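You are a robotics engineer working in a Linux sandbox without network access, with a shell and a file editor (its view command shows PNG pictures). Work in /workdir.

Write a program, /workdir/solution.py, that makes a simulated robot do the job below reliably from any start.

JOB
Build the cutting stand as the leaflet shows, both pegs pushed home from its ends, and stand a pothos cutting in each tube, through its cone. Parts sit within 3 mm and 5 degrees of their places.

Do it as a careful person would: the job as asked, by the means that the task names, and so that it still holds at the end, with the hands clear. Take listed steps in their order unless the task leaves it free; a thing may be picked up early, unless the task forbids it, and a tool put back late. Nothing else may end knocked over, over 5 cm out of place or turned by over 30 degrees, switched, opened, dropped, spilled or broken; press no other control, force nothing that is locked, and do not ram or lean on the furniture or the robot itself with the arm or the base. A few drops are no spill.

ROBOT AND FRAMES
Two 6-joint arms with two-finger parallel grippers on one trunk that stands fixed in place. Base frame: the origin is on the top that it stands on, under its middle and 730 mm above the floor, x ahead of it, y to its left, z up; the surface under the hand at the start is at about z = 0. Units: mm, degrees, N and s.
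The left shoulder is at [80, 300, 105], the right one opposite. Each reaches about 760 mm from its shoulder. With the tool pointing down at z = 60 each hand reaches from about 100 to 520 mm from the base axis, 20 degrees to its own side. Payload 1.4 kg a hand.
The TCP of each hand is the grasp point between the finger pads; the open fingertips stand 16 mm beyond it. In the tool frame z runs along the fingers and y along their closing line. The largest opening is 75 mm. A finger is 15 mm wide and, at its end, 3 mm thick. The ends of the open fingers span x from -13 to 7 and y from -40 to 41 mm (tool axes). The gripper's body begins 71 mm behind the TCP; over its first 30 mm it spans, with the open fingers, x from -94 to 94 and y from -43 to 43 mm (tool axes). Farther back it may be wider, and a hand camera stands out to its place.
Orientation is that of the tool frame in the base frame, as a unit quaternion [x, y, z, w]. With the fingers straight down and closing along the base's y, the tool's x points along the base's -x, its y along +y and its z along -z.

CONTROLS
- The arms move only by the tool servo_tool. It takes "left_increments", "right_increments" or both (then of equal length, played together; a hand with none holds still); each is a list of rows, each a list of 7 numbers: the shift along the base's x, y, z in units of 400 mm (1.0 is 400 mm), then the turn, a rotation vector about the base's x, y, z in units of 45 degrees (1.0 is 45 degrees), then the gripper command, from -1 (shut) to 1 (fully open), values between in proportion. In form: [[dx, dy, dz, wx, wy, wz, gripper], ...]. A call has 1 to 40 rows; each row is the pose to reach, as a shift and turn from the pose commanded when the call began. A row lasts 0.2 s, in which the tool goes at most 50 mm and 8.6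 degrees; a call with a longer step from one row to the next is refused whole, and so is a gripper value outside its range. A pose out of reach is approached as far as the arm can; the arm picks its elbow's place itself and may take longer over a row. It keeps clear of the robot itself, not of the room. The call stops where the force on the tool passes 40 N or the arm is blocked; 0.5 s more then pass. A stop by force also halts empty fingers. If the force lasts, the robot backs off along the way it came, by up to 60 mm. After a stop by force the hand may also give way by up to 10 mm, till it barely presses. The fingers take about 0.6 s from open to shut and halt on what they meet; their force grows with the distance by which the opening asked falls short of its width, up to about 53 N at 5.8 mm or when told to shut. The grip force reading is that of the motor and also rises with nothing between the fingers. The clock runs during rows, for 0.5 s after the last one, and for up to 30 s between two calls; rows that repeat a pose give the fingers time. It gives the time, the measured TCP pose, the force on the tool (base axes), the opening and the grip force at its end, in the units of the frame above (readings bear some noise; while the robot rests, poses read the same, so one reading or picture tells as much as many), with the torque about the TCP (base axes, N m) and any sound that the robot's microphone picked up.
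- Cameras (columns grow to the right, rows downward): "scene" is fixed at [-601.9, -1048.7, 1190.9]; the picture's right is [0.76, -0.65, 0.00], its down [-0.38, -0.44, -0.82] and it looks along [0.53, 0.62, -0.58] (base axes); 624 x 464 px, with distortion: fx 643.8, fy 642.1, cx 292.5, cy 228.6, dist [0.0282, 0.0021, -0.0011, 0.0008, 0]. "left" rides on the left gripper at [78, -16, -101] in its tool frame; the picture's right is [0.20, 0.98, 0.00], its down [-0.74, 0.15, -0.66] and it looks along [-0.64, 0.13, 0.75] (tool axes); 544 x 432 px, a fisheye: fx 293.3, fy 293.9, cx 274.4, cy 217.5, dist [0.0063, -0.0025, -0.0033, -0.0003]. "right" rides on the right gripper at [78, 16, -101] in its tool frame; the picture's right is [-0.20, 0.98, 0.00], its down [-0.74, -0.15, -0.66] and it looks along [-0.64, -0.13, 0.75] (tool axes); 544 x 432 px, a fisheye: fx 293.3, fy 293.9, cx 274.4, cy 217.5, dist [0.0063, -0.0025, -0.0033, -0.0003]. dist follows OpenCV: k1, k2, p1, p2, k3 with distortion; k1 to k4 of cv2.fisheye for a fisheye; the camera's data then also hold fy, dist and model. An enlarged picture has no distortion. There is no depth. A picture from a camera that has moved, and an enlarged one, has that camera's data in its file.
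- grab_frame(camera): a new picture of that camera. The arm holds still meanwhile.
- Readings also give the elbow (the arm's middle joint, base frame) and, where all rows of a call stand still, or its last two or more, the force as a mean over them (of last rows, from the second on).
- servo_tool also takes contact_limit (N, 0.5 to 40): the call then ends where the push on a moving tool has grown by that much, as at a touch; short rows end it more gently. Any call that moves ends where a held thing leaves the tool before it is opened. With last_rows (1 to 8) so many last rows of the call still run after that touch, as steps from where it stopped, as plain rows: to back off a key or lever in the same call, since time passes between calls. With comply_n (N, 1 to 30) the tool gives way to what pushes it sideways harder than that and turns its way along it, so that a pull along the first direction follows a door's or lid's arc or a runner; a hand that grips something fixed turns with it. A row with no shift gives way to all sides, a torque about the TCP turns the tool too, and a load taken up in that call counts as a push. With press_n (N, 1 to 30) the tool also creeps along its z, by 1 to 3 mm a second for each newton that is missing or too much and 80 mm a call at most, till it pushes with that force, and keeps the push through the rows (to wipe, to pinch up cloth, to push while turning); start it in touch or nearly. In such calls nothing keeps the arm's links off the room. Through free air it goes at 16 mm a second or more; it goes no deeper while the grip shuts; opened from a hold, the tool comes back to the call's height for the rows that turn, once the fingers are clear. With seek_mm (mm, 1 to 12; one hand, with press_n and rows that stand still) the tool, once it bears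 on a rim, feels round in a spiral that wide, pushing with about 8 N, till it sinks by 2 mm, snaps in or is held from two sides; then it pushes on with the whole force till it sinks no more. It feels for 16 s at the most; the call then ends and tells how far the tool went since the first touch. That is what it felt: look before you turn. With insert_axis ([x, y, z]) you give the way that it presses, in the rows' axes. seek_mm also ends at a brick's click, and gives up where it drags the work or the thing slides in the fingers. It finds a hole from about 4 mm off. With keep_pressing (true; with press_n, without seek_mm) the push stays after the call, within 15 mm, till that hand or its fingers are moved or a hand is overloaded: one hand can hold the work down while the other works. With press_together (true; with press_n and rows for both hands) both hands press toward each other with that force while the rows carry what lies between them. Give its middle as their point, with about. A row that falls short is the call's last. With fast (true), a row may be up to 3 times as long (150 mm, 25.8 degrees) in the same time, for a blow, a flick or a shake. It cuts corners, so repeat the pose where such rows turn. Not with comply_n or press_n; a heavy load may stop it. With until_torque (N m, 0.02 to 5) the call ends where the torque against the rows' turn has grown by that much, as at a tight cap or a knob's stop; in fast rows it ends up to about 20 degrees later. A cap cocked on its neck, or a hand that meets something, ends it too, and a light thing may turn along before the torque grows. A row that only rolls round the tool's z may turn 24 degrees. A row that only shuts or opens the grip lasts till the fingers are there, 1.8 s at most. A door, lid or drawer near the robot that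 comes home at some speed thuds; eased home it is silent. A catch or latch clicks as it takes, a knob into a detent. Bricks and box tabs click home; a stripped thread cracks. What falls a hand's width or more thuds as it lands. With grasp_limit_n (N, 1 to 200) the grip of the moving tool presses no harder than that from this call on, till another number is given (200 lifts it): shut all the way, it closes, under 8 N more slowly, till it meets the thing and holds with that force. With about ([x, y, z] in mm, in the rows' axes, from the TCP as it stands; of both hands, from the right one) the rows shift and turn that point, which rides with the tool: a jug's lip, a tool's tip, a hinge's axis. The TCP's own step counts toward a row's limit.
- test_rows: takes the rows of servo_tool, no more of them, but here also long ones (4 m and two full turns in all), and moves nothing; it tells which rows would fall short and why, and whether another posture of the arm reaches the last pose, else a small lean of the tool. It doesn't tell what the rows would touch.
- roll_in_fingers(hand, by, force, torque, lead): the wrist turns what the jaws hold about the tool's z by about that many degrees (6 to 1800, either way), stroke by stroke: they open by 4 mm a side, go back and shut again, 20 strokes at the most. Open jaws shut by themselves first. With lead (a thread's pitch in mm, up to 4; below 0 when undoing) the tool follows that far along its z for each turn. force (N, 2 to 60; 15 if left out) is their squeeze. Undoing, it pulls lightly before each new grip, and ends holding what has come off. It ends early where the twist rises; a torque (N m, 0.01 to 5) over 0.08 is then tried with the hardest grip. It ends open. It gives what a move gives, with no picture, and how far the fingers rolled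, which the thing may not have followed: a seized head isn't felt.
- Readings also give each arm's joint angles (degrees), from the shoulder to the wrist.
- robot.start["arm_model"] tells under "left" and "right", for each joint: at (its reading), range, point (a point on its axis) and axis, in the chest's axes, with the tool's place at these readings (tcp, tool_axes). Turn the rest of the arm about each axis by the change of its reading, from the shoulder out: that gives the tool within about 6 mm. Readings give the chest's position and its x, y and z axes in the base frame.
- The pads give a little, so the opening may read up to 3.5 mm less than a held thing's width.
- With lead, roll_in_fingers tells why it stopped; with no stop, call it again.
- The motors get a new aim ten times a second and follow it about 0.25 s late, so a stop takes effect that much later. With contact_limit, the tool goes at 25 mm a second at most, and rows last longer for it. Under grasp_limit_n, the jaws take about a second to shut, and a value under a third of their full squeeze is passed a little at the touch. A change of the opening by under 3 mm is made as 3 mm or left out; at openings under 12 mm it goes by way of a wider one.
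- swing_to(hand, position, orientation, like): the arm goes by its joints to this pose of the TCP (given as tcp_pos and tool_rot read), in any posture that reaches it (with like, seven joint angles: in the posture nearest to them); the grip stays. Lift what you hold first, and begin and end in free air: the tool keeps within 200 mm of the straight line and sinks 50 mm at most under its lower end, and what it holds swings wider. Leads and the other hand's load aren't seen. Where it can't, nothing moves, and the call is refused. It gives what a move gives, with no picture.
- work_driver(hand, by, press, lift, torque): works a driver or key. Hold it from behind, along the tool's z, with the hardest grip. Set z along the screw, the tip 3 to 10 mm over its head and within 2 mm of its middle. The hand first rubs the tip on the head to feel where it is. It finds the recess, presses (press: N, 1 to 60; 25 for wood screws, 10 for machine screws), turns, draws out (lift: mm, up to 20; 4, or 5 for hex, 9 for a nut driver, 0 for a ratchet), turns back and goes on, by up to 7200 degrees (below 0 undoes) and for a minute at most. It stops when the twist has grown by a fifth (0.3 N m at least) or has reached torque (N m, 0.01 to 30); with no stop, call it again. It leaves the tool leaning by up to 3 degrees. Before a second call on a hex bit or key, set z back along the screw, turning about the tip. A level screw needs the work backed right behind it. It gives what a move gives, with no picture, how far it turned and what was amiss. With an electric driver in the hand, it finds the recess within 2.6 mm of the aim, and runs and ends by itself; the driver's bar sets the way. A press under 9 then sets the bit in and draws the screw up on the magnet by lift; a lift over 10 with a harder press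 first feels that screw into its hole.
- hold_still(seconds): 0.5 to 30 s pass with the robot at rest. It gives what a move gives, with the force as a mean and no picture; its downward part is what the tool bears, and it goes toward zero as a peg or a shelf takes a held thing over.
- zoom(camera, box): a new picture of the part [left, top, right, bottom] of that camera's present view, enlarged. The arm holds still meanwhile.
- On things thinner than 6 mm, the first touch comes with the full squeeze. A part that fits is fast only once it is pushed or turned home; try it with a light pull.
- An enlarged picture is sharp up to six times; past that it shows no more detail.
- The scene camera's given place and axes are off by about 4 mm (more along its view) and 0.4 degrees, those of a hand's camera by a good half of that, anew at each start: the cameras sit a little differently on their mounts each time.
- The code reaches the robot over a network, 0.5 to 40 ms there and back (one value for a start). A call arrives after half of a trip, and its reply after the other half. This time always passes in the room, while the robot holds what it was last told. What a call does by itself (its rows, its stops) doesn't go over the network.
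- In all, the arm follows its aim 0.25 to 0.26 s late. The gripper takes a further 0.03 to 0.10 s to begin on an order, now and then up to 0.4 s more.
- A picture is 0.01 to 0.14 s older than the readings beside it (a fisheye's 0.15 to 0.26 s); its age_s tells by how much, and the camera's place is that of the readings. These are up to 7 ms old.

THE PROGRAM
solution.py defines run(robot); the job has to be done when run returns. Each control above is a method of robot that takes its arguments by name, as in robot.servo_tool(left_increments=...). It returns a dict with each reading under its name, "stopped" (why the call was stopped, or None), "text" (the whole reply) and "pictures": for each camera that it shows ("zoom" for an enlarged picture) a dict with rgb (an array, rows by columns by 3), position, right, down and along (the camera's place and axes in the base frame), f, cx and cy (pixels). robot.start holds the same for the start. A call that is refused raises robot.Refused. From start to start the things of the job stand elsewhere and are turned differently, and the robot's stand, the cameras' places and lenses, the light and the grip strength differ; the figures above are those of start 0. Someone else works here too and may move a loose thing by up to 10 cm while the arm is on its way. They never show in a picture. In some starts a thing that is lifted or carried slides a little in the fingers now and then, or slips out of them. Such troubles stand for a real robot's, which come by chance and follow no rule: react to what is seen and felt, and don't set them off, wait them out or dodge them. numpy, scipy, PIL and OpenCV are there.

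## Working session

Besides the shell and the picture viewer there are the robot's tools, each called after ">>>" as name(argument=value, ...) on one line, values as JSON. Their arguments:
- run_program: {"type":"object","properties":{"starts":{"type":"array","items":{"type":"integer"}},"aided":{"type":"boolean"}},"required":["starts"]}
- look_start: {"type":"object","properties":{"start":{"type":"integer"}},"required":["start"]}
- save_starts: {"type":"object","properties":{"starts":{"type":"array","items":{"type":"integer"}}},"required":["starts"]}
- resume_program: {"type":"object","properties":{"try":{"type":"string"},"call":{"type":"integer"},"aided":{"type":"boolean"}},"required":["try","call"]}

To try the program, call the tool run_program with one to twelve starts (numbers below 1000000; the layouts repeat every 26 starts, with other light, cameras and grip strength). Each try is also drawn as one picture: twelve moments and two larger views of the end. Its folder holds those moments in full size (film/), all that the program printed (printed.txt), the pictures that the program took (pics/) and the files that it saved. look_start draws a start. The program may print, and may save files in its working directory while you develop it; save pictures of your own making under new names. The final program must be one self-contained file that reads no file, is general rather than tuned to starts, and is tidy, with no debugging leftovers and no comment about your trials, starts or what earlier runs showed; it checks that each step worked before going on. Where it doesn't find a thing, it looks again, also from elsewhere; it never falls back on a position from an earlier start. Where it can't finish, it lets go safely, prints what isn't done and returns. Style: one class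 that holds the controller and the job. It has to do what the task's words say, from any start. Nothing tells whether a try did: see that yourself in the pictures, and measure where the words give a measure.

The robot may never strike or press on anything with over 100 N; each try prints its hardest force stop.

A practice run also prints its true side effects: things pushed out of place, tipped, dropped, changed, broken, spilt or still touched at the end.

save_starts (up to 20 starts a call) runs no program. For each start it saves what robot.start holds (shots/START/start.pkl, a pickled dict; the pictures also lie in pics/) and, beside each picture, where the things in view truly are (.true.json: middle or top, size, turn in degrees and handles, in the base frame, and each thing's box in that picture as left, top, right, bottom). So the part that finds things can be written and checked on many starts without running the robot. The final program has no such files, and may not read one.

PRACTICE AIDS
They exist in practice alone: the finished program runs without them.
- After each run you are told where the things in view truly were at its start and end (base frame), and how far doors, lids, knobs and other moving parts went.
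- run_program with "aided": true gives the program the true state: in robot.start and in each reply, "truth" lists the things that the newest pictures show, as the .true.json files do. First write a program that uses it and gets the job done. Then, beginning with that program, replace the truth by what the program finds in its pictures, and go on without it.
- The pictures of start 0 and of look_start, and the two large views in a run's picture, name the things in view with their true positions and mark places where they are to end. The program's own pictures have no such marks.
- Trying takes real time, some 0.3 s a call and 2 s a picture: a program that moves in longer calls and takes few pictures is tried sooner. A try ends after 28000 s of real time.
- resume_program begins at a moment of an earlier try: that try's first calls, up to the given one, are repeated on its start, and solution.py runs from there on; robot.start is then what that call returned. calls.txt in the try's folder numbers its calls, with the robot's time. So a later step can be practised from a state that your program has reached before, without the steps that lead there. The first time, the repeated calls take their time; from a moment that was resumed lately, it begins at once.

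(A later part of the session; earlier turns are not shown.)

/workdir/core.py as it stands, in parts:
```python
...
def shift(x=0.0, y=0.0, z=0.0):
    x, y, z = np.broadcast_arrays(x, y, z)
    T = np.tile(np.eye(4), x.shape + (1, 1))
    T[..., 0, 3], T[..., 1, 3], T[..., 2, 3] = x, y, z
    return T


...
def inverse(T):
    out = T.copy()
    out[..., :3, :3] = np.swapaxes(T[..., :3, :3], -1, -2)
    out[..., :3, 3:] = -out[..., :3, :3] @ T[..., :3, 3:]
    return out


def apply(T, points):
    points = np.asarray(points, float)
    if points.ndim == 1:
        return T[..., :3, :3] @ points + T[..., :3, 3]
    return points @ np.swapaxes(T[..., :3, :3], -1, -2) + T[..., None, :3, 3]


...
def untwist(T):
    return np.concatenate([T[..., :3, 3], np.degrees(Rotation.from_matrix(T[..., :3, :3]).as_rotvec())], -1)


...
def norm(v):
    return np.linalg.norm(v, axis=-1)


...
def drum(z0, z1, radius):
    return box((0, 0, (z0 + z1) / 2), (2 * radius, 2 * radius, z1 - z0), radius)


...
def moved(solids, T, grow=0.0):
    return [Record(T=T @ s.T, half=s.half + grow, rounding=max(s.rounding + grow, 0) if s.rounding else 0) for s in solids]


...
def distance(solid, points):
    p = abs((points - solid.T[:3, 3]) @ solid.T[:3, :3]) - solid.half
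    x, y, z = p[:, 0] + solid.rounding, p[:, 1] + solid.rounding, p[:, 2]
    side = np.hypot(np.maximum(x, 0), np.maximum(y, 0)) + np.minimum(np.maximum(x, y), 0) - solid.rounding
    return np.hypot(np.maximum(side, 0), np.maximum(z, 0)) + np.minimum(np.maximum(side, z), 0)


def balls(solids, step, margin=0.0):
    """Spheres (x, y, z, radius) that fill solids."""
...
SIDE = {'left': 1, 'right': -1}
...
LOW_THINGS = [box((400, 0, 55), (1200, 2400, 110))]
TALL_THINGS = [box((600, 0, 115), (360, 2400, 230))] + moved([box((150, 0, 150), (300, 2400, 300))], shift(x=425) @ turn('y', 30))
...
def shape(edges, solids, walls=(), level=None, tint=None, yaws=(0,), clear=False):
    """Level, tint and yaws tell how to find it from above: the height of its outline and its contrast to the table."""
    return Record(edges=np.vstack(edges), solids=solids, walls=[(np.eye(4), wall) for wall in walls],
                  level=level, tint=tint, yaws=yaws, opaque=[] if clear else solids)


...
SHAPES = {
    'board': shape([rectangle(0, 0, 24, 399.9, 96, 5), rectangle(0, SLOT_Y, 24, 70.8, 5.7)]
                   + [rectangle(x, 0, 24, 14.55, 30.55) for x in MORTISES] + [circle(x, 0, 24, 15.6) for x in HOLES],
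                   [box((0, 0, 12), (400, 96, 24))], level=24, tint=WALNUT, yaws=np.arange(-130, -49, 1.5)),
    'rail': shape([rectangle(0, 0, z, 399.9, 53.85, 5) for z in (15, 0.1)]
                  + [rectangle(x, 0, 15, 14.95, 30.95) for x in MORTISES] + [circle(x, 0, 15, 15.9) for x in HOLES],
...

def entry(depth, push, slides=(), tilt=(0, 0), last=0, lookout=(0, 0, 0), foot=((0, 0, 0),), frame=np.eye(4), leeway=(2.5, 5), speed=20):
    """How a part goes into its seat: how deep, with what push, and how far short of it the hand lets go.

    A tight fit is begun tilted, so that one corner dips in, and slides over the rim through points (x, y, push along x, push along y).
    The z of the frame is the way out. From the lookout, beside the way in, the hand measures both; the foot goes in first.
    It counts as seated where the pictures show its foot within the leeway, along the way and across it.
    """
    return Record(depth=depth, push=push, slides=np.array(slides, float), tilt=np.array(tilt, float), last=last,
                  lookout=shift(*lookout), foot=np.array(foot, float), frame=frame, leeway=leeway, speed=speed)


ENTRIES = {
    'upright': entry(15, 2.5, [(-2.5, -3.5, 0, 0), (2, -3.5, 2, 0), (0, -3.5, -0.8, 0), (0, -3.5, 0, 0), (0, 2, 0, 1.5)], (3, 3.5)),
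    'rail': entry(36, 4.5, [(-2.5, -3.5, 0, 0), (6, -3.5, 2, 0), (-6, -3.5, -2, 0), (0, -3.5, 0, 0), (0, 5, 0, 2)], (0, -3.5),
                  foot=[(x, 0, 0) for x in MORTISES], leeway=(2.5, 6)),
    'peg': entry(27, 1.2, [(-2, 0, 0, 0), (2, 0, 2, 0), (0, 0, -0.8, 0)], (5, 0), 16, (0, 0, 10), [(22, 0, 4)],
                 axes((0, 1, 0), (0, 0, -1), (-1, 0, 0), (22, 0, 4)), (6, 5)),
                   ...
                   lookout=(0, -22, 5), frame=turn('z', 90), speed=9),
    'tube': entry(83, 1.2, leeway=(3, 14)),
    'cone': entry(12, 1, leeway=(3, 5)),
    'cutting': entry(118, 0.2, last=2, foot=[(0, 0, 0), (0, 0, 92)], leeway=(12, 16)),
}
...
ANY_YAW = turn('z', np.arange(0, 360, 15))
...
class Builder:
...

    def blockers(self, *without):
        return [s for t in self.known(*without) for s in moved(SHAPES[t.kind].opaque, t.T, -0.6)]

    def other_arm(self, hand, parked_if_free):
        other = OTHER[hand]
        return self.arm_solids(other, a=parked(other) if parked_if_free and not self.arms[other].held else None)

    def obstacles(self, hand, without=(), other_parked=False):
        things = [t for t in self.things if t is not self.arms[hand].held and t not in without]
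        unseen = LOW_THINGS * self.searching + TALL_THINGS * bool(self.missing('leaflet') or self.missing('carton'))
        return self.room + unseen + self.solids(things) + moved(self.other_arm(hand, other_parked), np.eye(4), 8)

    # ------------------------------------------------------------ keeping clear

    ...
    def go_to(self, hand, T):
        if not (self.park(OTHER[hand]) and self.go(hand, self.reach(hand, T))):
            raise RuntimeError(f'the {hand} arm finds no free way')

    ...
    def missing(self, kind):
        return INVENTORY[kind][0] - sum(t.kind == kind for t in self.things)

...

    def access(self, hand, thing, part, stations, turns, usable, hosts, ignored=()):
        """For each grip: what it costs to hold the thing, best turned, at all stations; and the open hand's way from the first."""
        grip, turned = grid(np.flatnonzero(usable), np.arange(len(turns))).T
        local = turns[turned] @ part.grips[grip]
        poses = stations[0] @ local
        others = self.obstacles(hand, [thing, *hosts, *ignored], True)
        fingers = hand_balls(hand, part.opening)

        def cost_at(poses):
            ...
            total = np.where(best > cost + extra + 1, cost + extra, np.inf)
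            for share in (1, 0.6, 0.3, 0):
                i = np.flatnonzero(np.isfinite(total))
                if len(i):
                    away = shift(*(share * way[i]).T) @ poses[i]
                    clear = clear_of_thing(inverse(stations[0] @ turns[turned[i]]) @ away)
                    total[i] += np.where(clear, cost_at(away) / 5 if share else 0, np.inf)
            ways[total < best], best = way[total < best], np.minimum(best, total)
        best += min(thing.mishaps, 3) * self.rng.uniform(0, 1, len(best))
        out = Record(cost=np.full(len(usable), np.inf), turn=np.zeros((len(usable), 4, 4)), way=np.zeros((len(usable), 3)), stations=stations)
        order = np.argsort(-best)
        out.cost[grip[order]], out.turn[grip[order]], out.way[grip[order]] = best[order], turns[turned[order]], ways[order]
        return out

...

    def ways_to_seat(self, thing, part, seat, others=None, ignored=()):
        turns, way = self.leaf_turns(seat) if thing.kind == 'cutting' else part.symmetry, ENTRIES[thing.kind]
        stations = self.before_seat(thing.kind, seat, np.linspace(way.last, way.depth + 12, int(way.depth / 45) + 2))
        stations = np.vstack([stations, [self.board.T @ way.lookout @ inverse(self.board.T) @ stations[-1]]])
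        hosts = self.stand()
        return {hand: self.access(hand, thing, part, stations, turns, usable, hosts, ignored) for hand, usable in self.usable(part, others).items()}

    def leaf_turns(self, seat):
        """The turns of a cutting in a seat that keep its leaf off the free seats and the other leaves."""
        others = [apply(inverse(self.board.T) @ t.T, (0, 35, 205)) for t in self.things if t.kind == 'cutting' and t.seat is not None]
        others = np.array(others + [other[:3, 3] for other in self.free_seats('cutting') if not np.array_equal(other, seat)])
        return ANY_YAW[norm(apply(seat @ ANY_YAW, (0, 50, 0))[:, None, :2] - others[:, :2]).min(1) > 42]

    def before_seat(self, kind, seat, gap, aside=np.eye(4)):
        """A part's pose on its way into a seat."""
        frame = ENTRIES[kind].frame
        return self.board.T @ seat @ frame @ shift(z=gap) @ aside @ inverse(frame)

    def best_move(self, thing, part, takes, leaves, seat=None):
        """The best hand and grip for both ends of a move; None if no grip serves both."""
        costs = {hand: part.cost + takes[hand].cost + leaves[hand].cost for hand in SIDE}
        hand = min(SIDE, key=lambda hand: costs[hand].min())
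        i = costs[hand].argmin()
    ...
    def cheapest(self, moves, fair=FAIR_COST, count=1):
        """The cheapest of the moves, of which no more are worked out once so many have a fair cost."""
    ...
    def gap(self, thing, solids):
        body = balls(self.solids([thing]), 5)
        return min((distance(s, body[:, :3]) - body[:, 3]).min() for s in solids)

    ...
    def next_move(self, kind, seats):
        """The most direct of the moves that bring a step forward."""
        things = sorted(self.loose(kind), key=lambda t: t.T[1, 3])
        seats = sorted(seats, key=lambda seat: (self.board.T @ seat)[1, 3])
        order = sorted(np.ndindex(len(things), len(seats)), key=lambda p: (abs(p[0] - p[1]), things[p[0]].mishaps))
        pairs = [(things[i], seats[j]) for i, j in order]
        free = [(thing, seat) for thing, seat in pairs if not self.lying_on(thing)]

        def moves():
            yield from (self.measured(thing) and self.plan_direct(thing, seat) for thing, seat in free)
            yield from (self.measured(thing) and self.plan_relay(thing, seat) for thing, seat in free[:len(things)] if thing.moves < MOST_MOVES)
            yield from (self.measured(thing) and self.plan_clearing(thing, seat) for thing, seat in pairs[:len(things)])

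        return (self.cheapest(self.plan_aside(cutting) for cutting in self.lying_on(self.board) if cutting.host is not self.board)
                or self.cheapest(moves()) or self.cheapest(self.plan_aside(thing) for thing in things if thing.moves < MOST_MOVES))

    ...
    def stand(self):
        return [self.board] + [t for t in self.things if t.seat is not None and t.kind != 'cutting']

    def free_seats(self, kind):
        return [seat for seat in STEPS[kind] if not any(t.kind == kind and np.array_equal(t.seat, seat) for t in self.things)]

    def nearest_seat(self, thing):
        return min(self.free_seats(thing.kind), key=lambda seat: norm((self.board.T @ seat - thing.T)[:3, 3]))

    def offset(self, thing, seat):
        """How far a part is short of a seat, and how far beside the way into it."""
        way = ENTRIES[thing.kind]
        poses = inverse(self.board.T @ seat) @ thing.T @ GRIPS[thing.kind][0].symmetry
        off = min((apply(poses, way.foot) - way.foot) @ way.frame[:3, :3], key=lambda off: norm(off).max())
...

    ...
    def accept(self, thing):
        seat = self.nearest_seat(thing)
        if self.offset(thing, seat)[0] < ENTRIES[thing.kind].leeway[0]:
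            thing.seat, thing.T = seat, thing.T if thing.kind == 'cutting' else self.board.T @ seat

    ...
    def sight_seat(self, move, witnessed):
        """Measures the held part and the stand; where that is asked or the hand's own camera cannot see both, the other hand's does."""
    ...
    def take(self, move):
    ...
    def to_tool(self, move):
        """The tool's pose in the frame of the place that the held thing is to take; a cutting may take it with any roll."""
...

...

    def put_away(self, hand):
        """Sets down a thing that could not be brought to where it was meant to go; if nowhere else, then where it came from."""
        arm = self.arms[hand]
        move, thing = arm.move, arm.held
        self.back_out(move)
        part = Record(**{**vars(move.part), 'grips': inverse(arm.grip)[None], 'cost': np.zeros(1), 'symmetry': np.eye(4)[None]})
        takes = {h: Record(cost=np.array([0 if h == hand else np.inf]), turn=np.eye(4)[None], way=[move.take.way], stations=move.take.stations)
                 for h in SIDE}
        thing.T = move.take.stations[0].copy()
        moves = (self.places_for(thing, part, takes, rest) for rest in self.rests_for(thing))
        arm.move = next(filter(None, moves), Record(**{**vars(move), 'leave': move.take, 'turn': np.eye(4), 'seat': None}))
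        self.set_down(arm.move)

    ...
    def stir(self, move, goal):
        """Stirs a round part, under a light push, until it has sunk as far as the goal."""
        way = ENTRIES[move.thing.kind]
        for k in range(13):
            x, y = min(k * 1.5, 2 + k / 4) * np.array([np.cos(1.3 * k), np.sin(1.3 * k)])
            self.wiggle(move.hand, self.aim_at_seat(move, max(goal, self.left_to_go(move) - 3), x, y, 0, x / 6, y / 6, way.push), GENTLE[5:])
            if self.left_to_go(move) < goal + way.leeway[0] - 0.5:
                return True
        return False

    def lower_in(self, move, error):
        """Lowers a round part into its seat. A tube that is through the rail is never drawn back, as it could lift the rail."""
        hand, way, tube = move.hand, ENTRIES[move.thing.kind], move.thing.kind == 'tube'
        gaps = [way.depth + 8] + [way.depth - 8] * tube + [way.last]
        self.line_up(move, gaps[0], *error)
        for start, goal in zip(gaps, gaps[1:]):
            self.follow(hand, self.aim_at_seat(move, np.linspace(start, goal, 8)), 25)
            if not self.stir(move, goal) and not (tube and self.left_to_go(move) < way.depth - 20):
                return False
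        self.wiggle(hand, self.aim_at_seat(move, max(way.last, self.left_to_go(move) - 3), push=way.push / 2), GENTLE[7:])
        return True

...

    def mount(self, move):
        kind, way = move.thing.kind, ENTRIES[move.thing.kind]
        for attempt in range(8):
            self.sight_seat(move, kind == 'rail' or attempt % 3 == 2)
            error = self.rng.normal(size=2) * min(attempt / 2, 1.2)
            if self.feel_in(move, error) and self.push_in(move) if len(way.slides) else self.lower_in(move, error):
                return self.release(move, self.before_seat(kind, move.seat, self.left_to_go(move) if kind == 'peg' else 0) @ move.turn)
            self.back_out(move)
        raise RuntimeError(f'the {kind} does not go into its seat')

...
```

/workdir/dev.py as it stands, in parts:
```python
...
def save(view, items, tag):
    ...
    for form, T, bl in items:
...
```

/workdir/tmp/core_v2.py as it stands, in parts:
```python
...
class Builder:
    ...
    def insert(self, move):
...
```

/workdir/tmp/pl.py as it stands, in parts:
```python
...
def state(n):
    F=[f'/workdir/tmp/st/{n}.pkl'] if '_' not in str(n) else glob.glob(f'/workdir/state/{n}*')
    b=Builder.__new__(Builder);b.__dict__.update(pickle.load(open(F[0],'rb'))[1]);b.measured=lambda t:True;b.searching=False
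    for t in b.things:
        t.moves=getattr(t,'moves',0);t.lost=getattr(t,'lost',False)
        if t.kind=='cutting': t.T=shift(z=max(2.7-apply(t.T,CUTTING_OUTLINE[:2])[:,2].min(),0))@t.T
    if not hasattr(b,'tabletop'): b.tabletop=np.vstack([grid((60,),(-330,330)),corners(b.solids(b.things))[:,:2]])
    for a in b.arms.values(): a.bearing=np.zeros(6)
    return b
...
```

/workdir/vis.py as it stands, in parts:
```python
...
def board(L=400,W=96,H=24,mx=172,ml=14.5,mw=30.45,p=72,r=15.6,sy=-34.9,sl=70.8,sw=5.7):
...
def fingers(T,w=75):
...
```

```bash
cd /workdir; cat dev.py; cat dev_d.py; cat dev_b.py; cat dev_c.py; cat mk.sh
```

```text
import sys, pickle, time, glob, re, traceback
np.set_printoptions(precision=1, suppress=True, linewidth=200)
LOG = open('log.txt', 'w', buffering=1); T0 = time.time()
START = int(re.search(r'start(\d+)', os.getcwd()).group(1)) if 'start' in os.getcwd() else -1
def log(*a): print(f'[{R.n} {time.time()-T0:.0f}s]', *a, file=LOG)
class Spy:
    def __init__(s, r): s.r, s.n, s.start, s.Refused, s.t = r, 0, r.start, r.Refused, r.start['time_s']
    def __getattr__(s, k):
        def f(**kw):
            try: rep = getattr(s.r, k)(**kw)
            except s.Refused as x: log('REFUSED', k, x, kw); raise
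            s.n += 1; before, s.t = s.t, rep.get('time_s', s.t)
            if k == 'servo_tool' and not rep.get('stopped') and s.t - before < 0.2 * len(next(iter(kw.values()))): log('REPLY SHORT', rep['text'])
            if rep.get('stopped') or 'press_n' in kw or 'sound' in rep: log('REPLY', k, 'tcp', rep.get('left_tcp_pos'), rep.get('right_tcp_pos'), {a: v for a, v in kw.items() if 'incr' not in a}, rep.get('stopped'), [l for l in rep['text'].split('\n') if not re.match(r'(left|right|chest|time_s)', l)])
            return rep
        return f
def checkpoint(b, tag):
    b.take_reply(b.robot.hold_still(seconds=0.5))
    pickle.dump((R.n, {k: v for k, v in b.__dict__.items() if k not in ('robot', 'scan')}), open(f'/workdir/state/{START}_{R.t:.1f}.pkl', 'wb'))
    log('CHECKPOINT', tag, 'call', R.n, f'{START}_{R.t:.1f}')
def fmt(T): return f'({T[0,3]:.1f},{T[1,3]:.1f},{T[2,3]:.1f} yaw {yaw_of(T):.1f} tilt {np.degrees(np.arccos(min(1,T[2,2]))):.1f})'
PIC = [0]
def save(view, items, tag):
    im = np.ascontiguousarray((view.image // 64).astype(np.uint8))
    for form, T, bl in items:
        if form is SHAPES['cutting']: cv2.polylines(im, [pixels(view, apply(inverse(view.C) @ T, CUTTING_OUTLINE)).astype(np.int32)], False, (255, 0, 0), 1); continue
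        for p in visible_edges(view, form, T, bl, 7)[1]: cv2.circle(im, (int(p[0]*16+.5), int(p[1]*16+.5)), 12, (255, 0, 0), -1, cv2.LINE_AA, 4)
    u = view.C[2, :2]; im = np.ascontiguousarray(np.rot90(im, int(np.round(np.arctan2(u[0], -u[1]) / np.pi * 2)) % 4))
    PIC[0] += 1; cv2.putText(im, f'{PIC[0]} c{R.n} {tag}', (4, 20), 0, .7, (255, 255, 0), 2)
    cv2.imwrite(f'v{PIC[0]:03d}_{tag.split()[0]}.jpg', im[..., ::-1])
def keep(tag, views, *args):
    V = [Record(**{**v.__dict__, 'image': cv2.imencode('.jpg', (v.image // 64).astype(np.uint8), [1, 97])[1]}) for v in views]
    pickle.dump((tag, R.n, V, args), open(f'k{PIC[0]:03d}.pkl', 'wb'))
_bf = best_fit
def best_fit(views, form, T, poses, scores, spread, blockers=()):
    r = _bf(views, form, T, poses, scores, spread, blockers)
    caller = sys._getframe(1).f_code.co_name
    if caller in ('locate', 'locate_along'):
        name = next((k for k, v in SHAPES.items() if v is form), 'stand')
        if 0 < len(views) < 5:
            for v in views: save(v, [(form, r.T, blockers)], f'{name} {r.share:.2f}')
            keep(caller, views, form if name == 'stand' else name, T, spread, blockers, r.T)
        log(caller, name, len(views), f'pic {PIC[0]} share {r.share:.2f} n {r.count}', 'moved', untwist(inverse(T) @ r.T), fmt(r.T))
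    return r
_held = locate_held
def locate_held(view, form, tool, grip, doubt, spread, blockers):
    r = _held(view, form, tool, grip, doubt, spread, blockers); save(view, [(form, tool @ r.T, blockers)], f'held {r.share:.2f}')
    keep('held', [view], next(k for k, v in SHAPES.items() if v is form), tool, grip, doubt, blockers, r.T)
    log('held', f'pic {PIC[0]} share {r.share:.2f} n {r.count}', 'slid', untwist(r.T @ inverse(grip)))
    return r
def wrap(name, show):
    f = getattr(Builder, name)
    def g(self, *a, **k):
        r = f(self, *a, **k); m = show(self, r, *a, **k)
        if m is not None: log(name, m)
        return r
    setattr(Builder, name, g)
wrap('settle', lambda b, r, h, T, tolerance=.7, points=((0, 0, 0),), **k: f'{r} {(apply(b.tool(h), points) - apply(T, points)).ravel()} rot {untwist(b.tool(h) @ inverse(T))[3:]}')
LAST = [None]
def once(m):
    if m != LAST[0]: LAST[0] = m; return m
wrap('left_to_go', lambda b, r, m: once(f'{r:.1f} {untwist(inverse(b.board.T @ m.seat) @ m.thing.T @ inverse(m.turn))} F {b.reply[m.hand + "_contact_force"]} w {b.arms[m.hand].opening}'))
for name in ('set_down', 'mount'): wrap(name, lambda b, r, m: f'=== {m.thing.kind}{m.thing.serial} ' + st(b, m.thing))
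def st(b, t): return f"{'SEATED' if t.seat is not None else 'LOST' if t.lost else 'loose'} host {t.host and t.host.kind} {fmt(t.T)}"
for name in ('find_lost', 'squeeze_home'): wrap(name, lambda b, r, t, *a: f'=== {t.kind}{t.serial} ' + st(b, t))
wrap('offset', lambda b, r, t, s: f'{t.kind}{t.serial} gap {r[0]:.1f} aside {r[1]:.1f}' if sys._getframe(2).f_code.co_name == 'host_of' and r[1] < 40 else None)
class Abort(BaseException): pass
TROUBLES = []; MAXTROUBLE = 8; MAXTIME = 4300
_adv = Builder.advance
def advance(self, kind):
    if self.board: checkpoint(self, kind)
    if time.time() - T0 > MAXTIME: print('abort: time'); raise Abort
    try: return _adv(self, kind)
    except (RuntimeError, R.Refused) as x:
        log('=== TROUBLE', x, [f.name for f in traceback.extract_tb(x.__traceback__)][2:]); TROUBLES.append(str(x))
        if len(TROUBLES) >= MAXTROUBLE or TROUBLES.count(str(x)) >= 4: print('abort:', TROUBLES); raise Abort
        raise
    except Exception: log(traceback.format_exc()); print('crash', traceback.format_exc().splitlines()[-1]); raise Abort
Builder.advance = advance
_take = Builder.take
def take(self, m): log(f'=== take {m.thing.kind}{m.thing.serial} ' + desc(self, m)); return _take(self, m)
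Builder.take = take
_fc = fit_cutting
def fit_cutting(views, maps, T, pivot, spread, rng, lying=False):
    r = _fc(views, maps, T, pivot, spread, rng, lying)
    if len(views) < 8:
        for v in views[-1:] if len(views) > 4 else views: save(v, [(SHAPES['cutting'], r[0], [])], f'cutting {r[1]:.2f}')
        keep('cutting', views, T, pivot, spread, r)
        log('fit_cutting', len(views), f'pic {PIC[0]} score {r[1]:.2f}', untwist(inverse(pivot) @ r[0] @ inverse(T) @ pivot), fmt(r[0]))
    return r
wrap('set_fingers', lambda b, r, h, o, **k: f'{h} {o} -> {b.arms[h].opening} force {b.reply[h + "_finger_force"]}')
wrap('go', lambda b, r, h, a: None if r else f'FAILED {h} {a}')
def desc(b, m):
    G = m.grip; T = m.thing.T @ G; f = [i for i, p in enumerate(GRIPS[m.thing.kind]) if p is m.part]
    return f"{fmt(m.thing.T)} {m.hand}{f} cost {m.cost:.1f} {'seat %.0f' % m.seat[0,3] if m.seat is not None else 'RELAY ' + fmt(m.leave.stations[0])} tcp {G[:3,3].round()} lean {np.degrees(np.arccos(-G[2,2])):.0f} a {b.solve(m.hand,T).round()}"
def chart(b, views):
    c = overhead(views, 8, TABLE, [])
    im = np.clip(np.exp(c[..., :1] + c[..., 1:2] * np.array([.5, 0, -.5]) + c[..., 2:3] * np.array([-.3, .7, -.3])) * 1.6, 0, 255).astype(np.uint8)
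    for t in b.things:
        for s in moved(SHAPES[t.kind].solids, t.T):
            cv2.polylines(im, [cv2.convexHull(((corners([s])[:, :2] - TABLE[0]) / CELL)[:, ::-1].astype(np.int32))], True, (255, 0, 0), 1)
    cv2.imwrite('map.png', im[::-1, ::-1, ::-1])
def begin(robot):
    global R
    R = Spy(robot)
    if robot.start['time_s'] < 1: return Builder(R)
    else:
        b = Builder.__new__(Builder); b.robot = R
        f = min(glob.glob(f'/workdir/state/{START}_*.pkl'), key=lambda f: abs(float(f[:-4].split('_')[-1]) - R.t))
        R.n, d = pickle.load(open(f, 'rb')); b.__dict__.update(d); log('resumed', f, R.t)
    return b
_stock = Builder.take_stock
def take_stock(b):
    V = []; sc = b.scan
    def scan(*a): v = sc(*a); V.extend(v); log('scan', len(v), [k for k in INVENTORY if b.missing(k)]); return v
    b.scan = scan
    try: _stock(b)
    finally: del b.scan
    chart(b, V); keep('survey', V); os.rename(f'k{PIC[0]:03d}.pkl', 'survey.pkl')
    for t in b.things: log(t.serial, t.kind, fmt(t.T))
    log('=== missing', [k for k in INVENTORY if b.missing(k)], 'cpu', time.process_time())
Builder.take_stock = take_stock
_search = Builder.search
def search(b, thing, views, region):
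    PIC[0] += 1; keep('search', views, thing.serial, region); log('search', f'k{PIC[0]:03d}', len(views), region); return _search(b, thing, views, region)
Builder.search = search
_gs = green_share
def green_share(views, maps, T):
    r = _gs(views, maps, T); log('green_share', f'{r:.2f} marks', int(green_marks(views, maps, T[None])[1][0] @ CUTTING_MARKS[:, 3].clip(0))); return r
_wa = warmth
def warmth(views, form, T, blockers):
    r = _wa(views, form, T, blockers); log('warmth', f'{r:.2f}'); return r
DROPS = {182: [('tube', 4), ('cutting', 2)], 183: [('cone', 4), ('cutting', 1)], 185: [('tube', 3), ('cutting', 3)], 186: [('cone', 3), ('cutting', 4)],
         187: [('tube', 4), ('cutting', 4)], 189: [('cone', 4), ('cutting', 2)], 190: [('tube', 2), ('cutting', 3)], 191: [('cone', 2), ('cutting', 3)],
         193: [('tube', 4), ('cutting', 3)], 194: [('cone', 4), ('cutting', 4)]}
MAXTROUBLE = 12; MAXTIME = 5000
_go = Builder.go
def go(b, hand, goal):
    held = b.arms[hand].held
    done = b.__dict__.setdefault('dropped', [])
    key = held and (held.kind, len(STEPS[held.kind]) - len(b.free_seats(held.kind)) + 1)
    if held and key in DROPS.get(START, ()) and key not in done and b.arms[hand].move.seat is not None:
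        done.append(key); way = b.find_way(hand, goal)
        if way:
            share = np.random.default_rng(START + len(done)).uniform(0.05, 0.95); n = int(share * len(way[0])) + 1
            b.follow(hand, way[0][:n], np.clip(5 * way[1][:n], 45, 190))
            log('=== INJECT', key, f'{share:.2f}', fmt(held.T)); b.set_fingers(hand, min(b.arms[hand].opening + 7, 75))
    return _go(b, hand, goal)
Builder.go = go
def run(robot):
    b = begin(robot)
    try:
        b.work()
        log('=== END', [k for k in STEPS if b.free_seats(k)], 'sim', R.t, 'cpu', time.process_time())
    except Abort: pass
STARTS = [104, 108, 112, 111, 113, 130, 134, 138, 131]
PROT = {'L5': [(22, 5), (0, 5)], 'L3': [(22, 3), (0, 3)], 'P4': [(22, 200), (4.0, 200)], 'P8-3.5': [(22, 200), (8, 200), (3.5, 200)],
        'P1.5': [(22, 200), (1.5, 200)], 'L9': [(22, 9), (0, 9)]}
PLAN = [('L5', 'P4', 'P8-3.5'), ('L3', 'P4', 'P1.5'), ('L5', 'P8-3.5', 'L9'), ('L9', 'L3', 'P1.5'), ('L5', 'P4', 'P1.5'),
        ('L3', 'P8-3.5', 'L9'), ('L5', 'P4', 'P8-3.5'), ('L3', 'P1.5', 'L9'), ('L5', 'L3', 'P8-3.5')]
def run(robot):
    b = begin(robot); b.survey(); b.searching = False
    plan = list(PLAN[STARTS.index(START)]); plan.insert(2, 'mix')
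    out = open('grips.txt', 'w', buffering=1); rng = np.random.default_rng(START)
    def ask(h, a, limit, moving=False):
        t = R.t; b.arms[h].asked = a; g = 2 * a / 75 - 1
        rows = [[0, 0, (0.3 * (k % 2 == 0) / 400) * moving, 0, 0, 0, g] for k in range(4)]
        b.take_reply(b.robot.servo_tool(**{h + '_increments': rows}, grasp_limit_n=limit))
        return f"{a:.1f} {limit} {int(moving)} {b.arms[h].opening} {b.reply[h + '_finger_force']} {R.t - t:.1f} {int(bool(b.reply['stopped']))}"
    for t in sorted(b.loose('cutting'), key=lambda t: t.T[0, 3]):
        try:
            if b.lying_on(t): continue
            b.measured(t)
            m = b.cheapest(b.plan_direct(t, s) for s in STEPS['cutting'][1:3]) or b.plan_aside(t)
            if not m: log('=== no move'); continue
            h, arm = m.hand, b.arms[m.hand]; name = plan.pop(0)
            log('=== take', t.serial, name, desc(b, m))
            b.hover(m, t.T @ m.grip); b.find_again(h, t); b.close_in(m, t.T @ m.grip)
            forces = []
            for k in range(90 if name == 'mix' else 12):
                if name == 'mix':
                    limit = int(rng.choice([200, 200, 7])); s = float(rng.choice([22, 15, 12, 9, 7.5]))
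                    r = [ask(h, s, limit), ask(h, float(rng.uniform(1, 4.6)), limit, rng.random() < 0.35)]
                else: r = [ask(h, *p) for p in PROT[name]]
                print(name, ' | '.join(r), file=out); forces.append(round(b.reply[h + '_finger_force']))
            ask(h, 22, 200); b.let_go(h, 22, m.take.way)
            print(name, apply(t.T, (0, 25, 112))[:2].round(), forces if name != 'mix' else '')
        except RuntimeError as x:
            log('=== TROUBLE', x); print(x); t.lost = False
    b.finish()
#!/bin/bash
cd /workdir; { echo "import os; os.environ['OMP_NUM_THREADS']=os.environ['OPENBLAS_NUM_THREADS']='1'"; cat core.py "$@"; } > solution.py; python3 -m py_compile solution.py
```

```bash
cd /workdir; grep -E "===|FAILED|REFUSED|REPLY" runs/036_start232/log.txt | tail -22 | cut -c1-260; grep -n "left_to_go\|fit_cutting" runs/036_start232/log.txt | tail -42 | cut -c1-200; sed -n 895,906p core.py
```

```text
[994 2497s] === take cutting21 (117.2,585.8,3.5 yaw -50.1 tilt 84.6) left[1] cost 9.7 seat -36 tcp [-12.   8. 164.] lean 60 a [ 32. -13. 144.  59. -37. -50.]
[1008 2525s] === TROUBLE the fingers missed the cutting ['take', 'take']
[1022 2544s] find_lost === cutting21 loose host None (131.9,583.3,4.6 yaw -9.1 tilt 90.7)
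[1035 2573s] === take cutting23 (534.1,610.0,2.7 yaw -128.6 tilt 79.2) left[0] cost 10.4 RELAY (237.5,600.9,5.0 yaw -148.3 tilt 79.0) tcp [ 12.  -3. 127.] lean 105 a [20. 62. 41. 39. -2. 49.]
[1068 2635s] === TROUBLE the fingers missed the cutting ['take', 'take']
[1082 2654s] find_lost === cutting23 loose host None (535.0,614.5,2.7 yaw -128.6 tilt 79.3)
[1083 2699s] === take cutting23 (535.0,614.5,2.7 yaw -128.6 tilt 79.3) left[0] cost 11.1 RELAY (186.5,615.8,5.3 yaw -144.2 tilt 79.0) tcp [  5.   0. 141.] lean 105 a [ 16.  57.  61.  13. -13.  52.]
[1100 2756s] REPLY servo_tool tcp [666.8, 538.7, 40.2] [157.6, -581.5, 370.4] {'grasp_limit_n': 200} stopped in row 4 (left hand): the held thing left the tool; the commanded pose is now the measured one ['stopped in row 4 (left hand): the held thing left the 
[1112 2781s] set_down === cutting23 LOST host None (186.5,615.8,5.3 yaw -144.2 tilt 79.0)
[1127 2802s] find_lost === cutting23 loose host None (187.1,613.6,2.7 yaw -141.1 tilt 79.4)
[1128 2805s] === take cutting23 (187.1,613.6,2.7 yaw -141.1 tilt 79.4) left[0] cost 4.5 seat -108 tcp [  4.  -4. 143.] lean 75 a [ 34.  19. 106.  57.  -5.  74.]
[1165 2910s] mount === cutting23 LOST host board (386.7,244.1,23.2 yaw -135.3 tilt 0.0)
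[1180 2936s] find_lost === cutting23 SEATED host board (379.1,237.1,21.1 yaw -146.7 tilt 4.5)
[1181 2954s] === take cutting21 (131.9,583.3,4.6 yaw -9.1 tilt 90.7) left[1] cost 21.2 RELAY (357.1,461.8,5.0 yaw -125.3 tilt 90.0) tcp [ -9.  10. 115.] lean 90 a [ 73.  -5. 135.  50.  -1.  -7.]
[1207 3011s] set_down === cutting21 LOST host None (357.1,461.8,5.0 yaw -125.3 tilt 90.0)
[1221 3030s] find_lost === cutting21 loose host None (356.6,462.5,4.8 yaw -125.1 tilt 90.8)
[1222 3055s] === take cutting21 (356.6,462.5,4.8 yaw -125.1 tilt 90.8) left[0] cost 18.2 seat -36 tcp [-10.   9. 142.] lean 90 a [ 62.  14. 115.  52.  -0. -82.]
[1240 3097s] REPLY servo_tool tcp [250.2, 549.4, 20.4] [156.1, -582.9, 378.7] {'grasp_limit_n': 200} stopped in row 4 (left hand): the held thing left the tool; the commanded pose is now the measured one ['stopped in row 4 (left hand): the held thing left the 
[1284 3370s] REPLY servo_tool tcp [384.3, 152.3, 254.5] [157.5, -583.9, 376.9] {} stopped in row 4 (left hand): the held thing left the tool; the commanded pose is now the measured one ['stopped in row 4 (left hand): the held thing left the tool; the commanded
[1287 3398s] === TROUBLE the cutting slipped out of the left hand ['g', 'mount', 'lower_in', 'stir', 'wiggle', 'command', 'lose']
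[1300 3451s] find_lost === cutting21 SEATED host board (378.6,175.9,15.4 yaw 136.2 tilt 4.1)
[1302 3459s] === END [] sim 3198.3 cpu 297.287343258
583:[979 2466s] fit_cutting 4 pic 244 score 0.59 [-0.5  0.2 -3.8  2.2  1.7  7.6] (387.9,95.9,19.5 yaw 9.4 tilt 4.2)
588:[994 2495s] fit_cutting 4 pic 248 score 0.91 [-0.7  0.3  0.2 -0.1 -1.  -3.1] (117.2,585.8,3.5 yaw -50.1 tilt 84.6)
592:[998 2508s] fit_cutting 6 pic 249 score 0.91 [-0.1 -0.1  0.1  0.1  0.  -1.6] (117.3,585.7,3.6 yaw -61.0 tilt 84.7)
600:[1022 2544s] fit_cutting 4 pic 253 score 0.94 [ 8.9  2.8  0.7 10.   2.1 40.7] (131.9,583.3,3.5 yaw -9.1 tilt 90.7)
603:[1035 2563s] fit_cutting 4 pic 257 score 0.90 [-1.7  1.3 -0.5 -0.2  0.3  0.1] (534.1,610.0,0.5 yaw -128.6 tilt 79.2)
607:[1039 2584s] fit_cutting 6 pic 258 score 0.91 [-1.5  1.4 -0.3  0.1  0.2  1.2] (534.3,610.1,0.4 yaw -128.4 tilt 79.0)
631:[1082 2654s] fit_cutting 4 pic 262 score 0.90 [-3.3 -1.5 -1.6 -0.6  0.2  1.3] (535.0,614.5,1.4 yaw -128.6 tilt 79.3)
637:[1087 2726s] fit_cutting 6 pic 263 score 0.91 [-0.6  0.9 -0.4 -0.1  0.7  4.9] (535.2,615.0,1.0 yaw -127.9 tilt 78.9)
646:[1102 2759s] fit_cutting 1 pic 264 score 0.48 [ 0.2 -0.1 -3.8  0.1 -1.1 -6.1] (532.6,618.7,23.9 yaw -133.0 tilt 78.6)
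648:[1104 2763s] fit_cutting 1 pic 265 score 0.48 [ 0.3 -0.2 -4.4  0.1 -0.7 -6. ] (185.7,619.0,31.0 yaw -148.1 tilt 78.5)
655:[1127 2802s] fit_cutting 4 pic 269 score 0.93 [-4.6  1.3  1.2  1.5 -2.1  0.7] (187.1,613.6,2.1 yaw -141.1 tilt 79.4)
661:[1132 2812s] fit_cutting 6 pic 270 score 0.94 [-0.5  0.5 -0.4  0.1 -0.1  0.1] (186.8,613.6,1.9 yaw -141.0 tilt 79.4)
667:[1142 2829s] fit_cutting 1 pic 271 score 0.58 [  0.3  -0.1  -4.    0.1 -31.8  11. ] (218.7,599.2,-36.0 yaw -157.2 tilt 47.9)
670:[1154 2865s] fit_cutting 3 pic 274 score 0.74 [ 1.5  2.1  0.4 -1.1  0.2 -0.8] (388.3,243.1,154.3 yaw -135.7 tilt 1.1)
674:[1159 2894s] left_to_go -0.7 [-2.2 -1.5 -0.7 -0.5  0.4 -0.6] F [0.0, 0.1, 1.7] w 4.5
675:[1160 2899s] left_to_go -0.6 [-2.6 -0.8 -0.6 -0.2  0.4 -0.5] F [0.7, -0.9, -0.9] w 4.5
681:[1180 2936s] fit_cutting 4 pic 285 score 0.61 [ 1.4  2.8 -2.5  1.  -0.8 -5.3] (379.1,237.1,21.1 yaw -146.7 tilt 4.5)
682:[1180 2936s] fit_cutting 4 pic 289 score 0.61 [-1.1  1.7 -2.3  1.8 -1.7 -7.3] (378.6,236.5,21.3 yaw -147.4 tilt 4.8)
683:[1180 2936s] fit_cutting 4 pic 293 score 0.60 [  0.5   3.3  -2.9   2.3  -2.3 -11.3] (381.7,238.8,20.4 yaw -146.9 tilt 3.2)
691:[1185 2970s] fit_cutting 6 pic 294 score 0.94 [ 0.9 -1.  -0.2 -0.   0.   0.4] (131.8,583.5,3.3 yaw -9.0 tilt 90.7)
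699:[1198 2990s] fit_cutting 1 pic 295 score 0.48 [-0.1  0.   0.3 -0.1 -8.6 -5.6] (132.2,584.7,53.3 yaw 0.6 tilt 99.4)
701:[1200 2997s] fit_cutting 1 pic 296 score 0.50 [  0.6   0.    2.   -0.1 -21.2  -8.6] (351.3,465.3,78.8 yaw -101.1 tilt 111.3)
708:[1221 3030s] fit_cutting 4 pic 300 score 0.93 [ 1.6 -3.4  0.8  1.   0.1 -4.5] (356.6,462.5,2.5 yaw -125.1 tilt 90.8)
714:[1226 3072s] fit_cutting 6 pic 301 score 0.94 [ 2.1 -1.1  0.4 -0.   0.4  3. ] (356.2,462.6,3.0 yaw -124.5 tilt 91.1)
735:[1252 3115s] fit_cutting 1 pic 302 score 0.48 [ 0.   0.  -1.1 -0.   1.4  1.4] (355.2,459.2,38.8 yaw -123.0 tilt 92.6)
738:[1266 3158s] fit_cutting 3 pic 305 score 0.56 [-0.4  2.9 -0.6 -0.3 -1.6 -4.7] (389.3,174.8,152.7 yaw 51.8 tilt 1.7)
742:[1272 3218s] left_to_go 50.3 [17.8 23.6 50.3  8.1 -7.9 -2.4] F [-0.3, 2.8, 8.6] w 5.2
743:[1273 3235s] left_to_go 77.4 [23.4 17.1 77.4  5.7 -7.  -5. ] F [0.5, -0.8, 3.5] w 5.9
744:[1274 3249s] left_to_go 81.4 [13.9  6.9 81.4  1.8 -2.9 -6.1] F [1.1, -1.1, -1.0] w 6.6
745:[1275 3263s] left_to_go 83.7 [16.1  7.1 83.7  1.5 -2.8 -6.1] F [1.0, 0.0, 0.2] w 6.3
746:[1276 3277s] left_to_go 84.8 [14.7  4.4 84.8  1.4 -2.6 -6. ] F [0.0, -0.5, -0.8] w 6.3
747:[1277 3292s] left_to_go 85.2 [ 8.5  0.2 85.2  0.9 -1.7 -5.7] F [1.5, -1.7, 0.3] w 6.3
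748:[1278 3305s] left_to_go 84.7 [ 5.   1.7 84.7  0.6 -1.2 -5.7] F [0.4, -1.2, -0.6] w 6.3
749:[1279 3316s] left_to_go 84.4 [10.9  6.8 84.4  1.  -1.6 -6.2] F [0.4, -0.6, -0.1] w 5.9
750:[1280 3327s] left_to_go 85.8 [15.5  5.5 85.8  1.1 -2.1 -6.2] F [-0.3, -1.3, 0.0] w 5.6
751:[1281 3339s] left_to_go 84.2 [ 9.8 -0.3 84.2  0.7 -1.5 -5.7] F [1.1, -0.5, -0.1] w 5.6
752:[1282 3350s] left_to_go 82.5 [ 1.8 -3.3 82.5  0.2 -0.6 -5.2] F [0.1, -0.9, -0.6] w 5.6
753:[1283 3362s] left_to_go 79.5 [-4.2  0.8 79.5 -0.1 -0.1 -4.6] F [0.3, -0.3, -1.1] w 5.2
755:[1285 3377s] left_to_go 86.8 [15.9 11.2 86.8  2.2 -3.1 -6. ] F [0.4, -0.7, 0.6] w 1.8
761:[1300 3451s] fit_cutting 4 pic 316 score 0.45 [ 0.5  4.1 -7.6  3.5 -0.3 -3.2] (378.6,175.9,15.4 yaw 136.2 tilt 4.1)
762:[1300 3451s] fit_cutting 4 pic 320 score 0.45 [-0.2  1.4  2.   1.  -0.4 -7.5] (391.5,176.9,25.4 yaw 142.7 tilt 6.2)
763:[1300 3451s] fit_cutting 4 pic 324 score 0.44 [ 0.4  2.5  2.2  1.7 -0.5 -7.7] (388.7,178.6,25.5 yaw 136.3 tilt 5.9)
    return shift(z=max(2.7 - apply(T, CUTTING_OUTLINE[:2])[:, 2].min(), 0)) @ T, score


def fit_standing_cutting(views, maps, seat, rng):
    """Finds a cutting that leans in its cone, or has stopped short on its way in."""
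    n, neck = 6000, shift(z=92)
    lean = twist(np.c_[rng.normal(0, 3, (n, 2)), rng.exponential(60, n) * (rng.random(n) < 0.3), rng.normal(0, 5, (n, 2)), np.zeros(n)])
    poses = seat @ neck @ lean @ turn('z', rng.uniform(0, 360, n)) @ inverse(neck)
    order = np.argsort(-greenness(views, [softened(m, 5) for m in maps], poses))[:3]
    return max((fit_cutting(views, maps, T, T @ neck, np.array([3, 3, 6, 3, 3, 15]), rng) for T in poses[order]), key=lambda result: result[1])
```

```bash
cd /workdir; cp core.py tmp/core_v10.py; python3 - <<'EOF'
import sys
sys.path.insert(0,'/workdir/tmp'); from ed import Ed; e=Ed()
e.rep('''def entry(depth, push, slides=(), tilt=(0, 0), last=0, lookout=(0, 0, 0), foot=((0, 0, 0),), frame=np.eye(4), leeway=(2.5, 5), speed=20):''',
'''def entry(depth, push, slides=(), tilt=(0, 0), last=0, lookout=(0, 0, 0), foot=((0, 0, 0),), frame=np.eye(4), leeway=(2.5, 5), speed=20,
          stops=(), stirs=13):''')
e.rep('''    The z of the frame is the way out. From''','''    A round part is lowered from stop to stop, and stirred so many times at most where it lags.
    The z of the frame is the way out. From''')
e.rep('''frame=frame, leeway=leeway, speed=speed)''','''frame=frame, leeway=leeway, speed=speed, stops=stops, stirs=stirs)''')
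e.rep('''entry(83, 1.2, leeway=(3, 14)),''','''entry(83, 1.2, leeway=(3, 14), stops=(75,)),''')
e.rep('''foot=[(0, 0, 0), (0, 0, 92)], leeway=(12, 16)),''','''foot=[(0, 0, 0), (0, 0, 92)], leeway=(12, 16), stops=(102, 82, 62, 42, 22), stirs=4),''')
e.rep('''        for k in range(13):
            x, y = min''','''        for k in range(way.stirs):
            x, y = min''')
e.rep('''        gaps = [way.depth + 8] + [way.depth - 8] * tube + [way.last]
''','''        gaps = [way.depth + 8, *way.stops, way.last]
''')
e.rep('''        unseen = LOW_THINGS * self.searching + TALL_THINGS * bool(self.missing('leaflet') or self.missing('carton'))
        return self.room + unseen + self.solids(things) + moved(self.other_arm(hand, other_parked), np.eye(4), 8)
''','''        unseen = LOW_THINGS * self.searching + TALL_THINGS * bool(self.missing('leaflet') or self.missing('carton'))
        swaying = moved(self.solids([t for t in self.planted() if t in things]), np.eye(4), 5)
        return self.room + unseen + self.solids(things) + swaying + moved(self.other_arm(hand, other_parked), np.eye(4), 8)
''')
e.rep('''    def blockers(self, *without):''','''    def planted(self, *without):
        return [t for t in self.things if t.kind == 'cutting' and t.host and t.host is self.board and t not in without]

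    def blockers(self, *without):''')
e.rep('''    def access(self, hand, thing, part, stations, turns, usable, hosts, ignored=()):''','''    def access(self, hand, thing, part, stations, turns, usable, hosts, ignored=(), turn_costs=None):''')
e.rep('''        best += min(thing.mishaps, 3) * self.rng.uniform(0, 1, len(best))
''','''        best += min(thing.mishaps, 3) * self.rng.uniform(0, 1, len(best)) + (0 if turn_costs is None else turn_costs[turned])
''')
e.cut('''    def ways_to_seat(self, thing, part, seat, others=None, ignored=()):''','''    def before_seat(''','''    def ways_to_seat(self, thing, part, seat, others=None, ignored=()):
        way, hosts = ENTRIES[thing.kind], self.stand()
        turns, costs = self.leaf_turns(thing, seat) if thing.kind == 'cutting' else (part.symmetry, None)
        stations = self.before_seat(thing.kind, seat, np.linspace(way.last, way.depth + 12, int(way.depth / 45) + 2))
        stations = np.vstack([stations, [self.board.T @ way.lookout @ inverse(self.board.T) @ stations[-1]]])
        return {hand: self.access(hand, thing, part, stations, turns, usable, hosts, ignored, costs)
                for hand, usable in self.usable(part, others).items()}

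    def ways_in(self, seat, radius):
        """The room above the other free seats that their cuttings need."""
        others = [other for other in self.free_seats('cutting') if not np.array_equal(other, seat)]
        return [s for other in others for s in moved([drum(120, 400, radius)], self.board.T @ other)]

    def leaf_turns(self, thing, seat):
        """The turns in which a cutting goes into a seat clear of the others and of their ways in, and what each costs."""
        body, solids = balls(SHAPES['cutting'].solids, 6), self.solids(self.planted(thing)) + self.ways_in(seat, 24)
        points = apply(self.board.T @ seat @ shift(z=np.arange(0, 121, 15))[:, None] @ ANY_YAW, body[:, :3])
        gaps = np.min([distance(s, points.reshape(-1, 3)) for s in solids + self.room], 0).reshape(points.shape[:-1]) - body[:, 3]
        gaps = gaps.min((0, 2))
        return ANY_YAW[gaps > 3], np.interp(gaps[gaps > 3], (3, 12, 22), (8, 2, 0))

''')
e.rep('''        order = sorted(np.ndindex(len(things), len(seats)), key=lambda p: (abs(p[0] - p[1]), things[p[0]].mishaps))
''','''        apart = [min((norm((t.seat - seat)[:3, 3]) for t in self.things if t.kind == kind and t.seat is not None), default=0) for seat in seats]
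        order = sorted(np.ndindex(len(things), len(seats)), key=lambda p: (apart[p[1]] > 80, abs(p[0] - p[1]), things[p[0]].mishaps))
''')
e.rep('''        seat = self.nearest_seat(thing)
        if self.offset(thing, seat)[0] < ENTRIES[thing.kind].leeway[0]:
''','''        """Counts a part as seated if it is all the way in; not a cutting whose leaf hangs over a free seat."""
        seat = self.nearest_seat(thing)
        if thing.kind == 'cutting' and self.gap(thing, self.ways_in(seat, 10) + self.room) < 0:
            return
        if self.offset(thing, seat)[0] < ENTRIES[thing.kind].leeway[0]:
''')
e.rep('''        part = Record(**{**vars(move.part), 'grips': inverse(arm.grip)[None], 'cost': np.zeros(1), 'symmetry': np.eye(4)[None]})
        takes = {h: Record(cost=np.array([0 if h == hand else np.inf]), turn=np.eye(4)[None], way=[move.take.way], stations=move.take.stations)
                 for h in SIDE}
        thing.T''','''        part, takes = self.as_held(move)
        thing.T''')
e.rep('''    def put_away(self, hand):''','''    def as_held(self, move):
        """The one grip that the hand has, as a family, and the way it was come by."""
        grip = inverse(self.arms[move.hand].grip)
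        grip = grip @ shift(y=apply(inverse(grip), move.grip[:3, 3])[1])
        part = Record(**{**vars(move.part), 'grips': grip[None], 'cost': np.zeros(1), 'symmetry': np.eye(4)[None]})
        return part, {hand: Record(cost=np.array([0 if hand == move.hand else np.inf]), turn=np.eye(4)[None], way=[move.take.way],
                                   stations=move.take.stations) for hand in SIDE}

    def put_away(self, hand):''')
e.rep('''    def mount(self, move):
        kind, way = move.thing.kind, ENTRIES[move.thing.kind]
        for attempt in range(8):
            self.sight_seat(move, kind == 'rail' or attempt % 3 == 2)
''','''    def turn_anew(self, move):
        """Chooses again how and where a cutting goes in, if it has turned between the fingers."""
        if norm(untwist(self.arms[move.hand].grip @ move.grip)[3:]) < 12:
            return
        part, takes = self.as_held(move)
        seats = sorted(self.free_seats('cutting'), key=lambda seat: norm((seat - move.seat)[:3, 3]))
        better = self.cheapest(self.best_move(move.thing, part, takes, self.ways_to_seat(move.thing, part, seat, takes), seat) for seat in seats)
        if not better:
            raise RuntimeError('the cutting has turned too far between the fingers')
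        vars(move).update(vars(better))
        self.go_to(move.hand, move.leave.stations[-1] @ self.to_tool(move))

    def mount(self, move):
        kind, way = move.thing.kind, ENTRIES[move.thing.kind]
        for attempt in range(8):
            self.sight_seat(move, kind == 'rail' or attempt % 3 == 2)
            if kind == 'cutting':
                self.turn_anew(move)
''')
e.save()
EOF
cat tmp/pl.py | head -80; grep -n "def untwist" -A4 core.py; grep -n "def gap(" -A4 core.py
```

```text
import time,os
os.environ['OMP_NUM_THREADS']='1'
from ds import *
np.set_printoptions(precision=1)
def state(n):
    F=[f'/workdir/tmp/st/{n}.pkl'] if '_' not in str(n) else glob.glob(f'/workdir/state/{n}*')
    b=Builder.__new__(Builder);b.__dict__.update(pickle.load(open(F[0],'rb'))[1]);b.measured=lambda t:True;b.searching=False
    for t in b.things:
        t.moves=getattr(t,'moves',0);t.lost=getattr(t,'lost',False)
        if t.kind=='cutting': t.T=shift(z=max(2.7-apply(t.T,CUTTING_OUTLINE[:2])[:,2].min(),0))@t.T
    if not hasattr(b,'tabletop'): b.tabletop=np.vstack([grid((60,),(-330,330)),corners(b.solids(b.things))[:,:2]])
    for a in b.arms.values(): a.bearing=np.zeros(6)
    return b
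def desc(b,m):
    if m is None: return 'NONE'
    G=m.grip;f=[i for i,p in enumerate(GRIPS[m.thing.kind]) if p is m.part][0]
    return f"{m.thing.kind[:3]}{m.thing.serial}({m.thing.T[0,3]:.0f},{m.thing.T[1,3]:.0f}) {m.hand[0]}{f} c{m.cost:.0f} L{np.degrees(np.arccos(-G[2,2])):.0f}"+('' if m.seat is not None else '>({:.0f},{:.0f})'.format(*m.leave.stations[0][:2,3]))
def draw_map(b,name='/workdir/tmp/o.png',k=1):
    im=np.full((800*k,1600*k,3),255,np.uint8)
    def px(P): return np.c_[(800-P[:,1])*k,(760-P[:,0])*k].astype(np.int32)
    for a in b.arms.values(): cv2.circle(im,tuple(px(a.foot[None,:3,3])[0].tolist()),50*k,(0,0,0),1)
    for t in b.things:
        for s in b.solids([t]): cv2.polylines(im,[cv2.convexHull(px(corners([s])))],True,(0,140,0) if t.kind=='cutting' else (0,0,200),1)
        cv2.putText(im,f'{t.kind[:2]}{t.serial}',tuple(px(t.T[None,:3,3])[0].tolist()),0,.5*k,(200,0,0))
    if name: cv2.imwrite(name,im)
    return im
def simulate(n,verbose=False,b=None):
    b=b or state(n);t0=time.time();out=[];worst=0
    for kind,seats in STEPS.items():
        for it in range(len(seats)+8):
            free=b.free_seats(kind)
            if not free or not b.loose(kind): break
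            t1=time.time();m=b.next_move(kind,free);worst=max(worst,time.time()-t1)
            if not m: pickle.dump((0,{k:v for k,v in b.__dict__.items() if k!='measured'}),open(f'/workdir/tmp/st/{n}s.pkl','wb'));return out+[f'STUCK {kind} '+str([(t.serial,t.T[:3,3].round().tolist()) for t in b.loose(kind)])],b
            if verbose or m.seat is None or m.cost>FAIR_COST: out.append(desc(b,m))
            t=m.thing
            if m.seat is None:
                t.T=shift(*b.rng.normal(size=2)*2,-2.3*(t.kind=='cutting'))@m.leave.stations[0]@m.turn;t.host=None;t.moves+=1
            else:
                t.T=b.board.T@m.seat@m.turn;t.seat=m.seat;t.host=b.board
                if kind=='cutting': t.T=t.T@shift(z=92)@turn('x',-7)@shift(z=-92)
        else: return out+['LOOP '+kind],b
    return out+[f'ok {time.time()-t0:.0f}s worst {worst:.0f}s'],b
if __name__=='__main__':
    for n in sys.argv[1:]:
        if n!='-v': print(n,' | '.join(simulate(n,'-v' in sys.argv)[0]),flush=True)
62:def untwist(T):
63-    return np.concatenate([T[..., :3, 3], np.degrees(Rotation.from_matrix(T[..., :3, :3]).as_rotvec())], -1)
64-
65-
66-def axes(x, y, z, origin=(0, 0, 0)):
1758:    def gap(self, thing, solids):
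1759-        body = balls(self.solids([thing]), 5)
1760-        return min((distance(s, body[:, :3]) - body[:, 3]).min() for s in solids)
1761-
1762-    def lying_on(self, thing):
```

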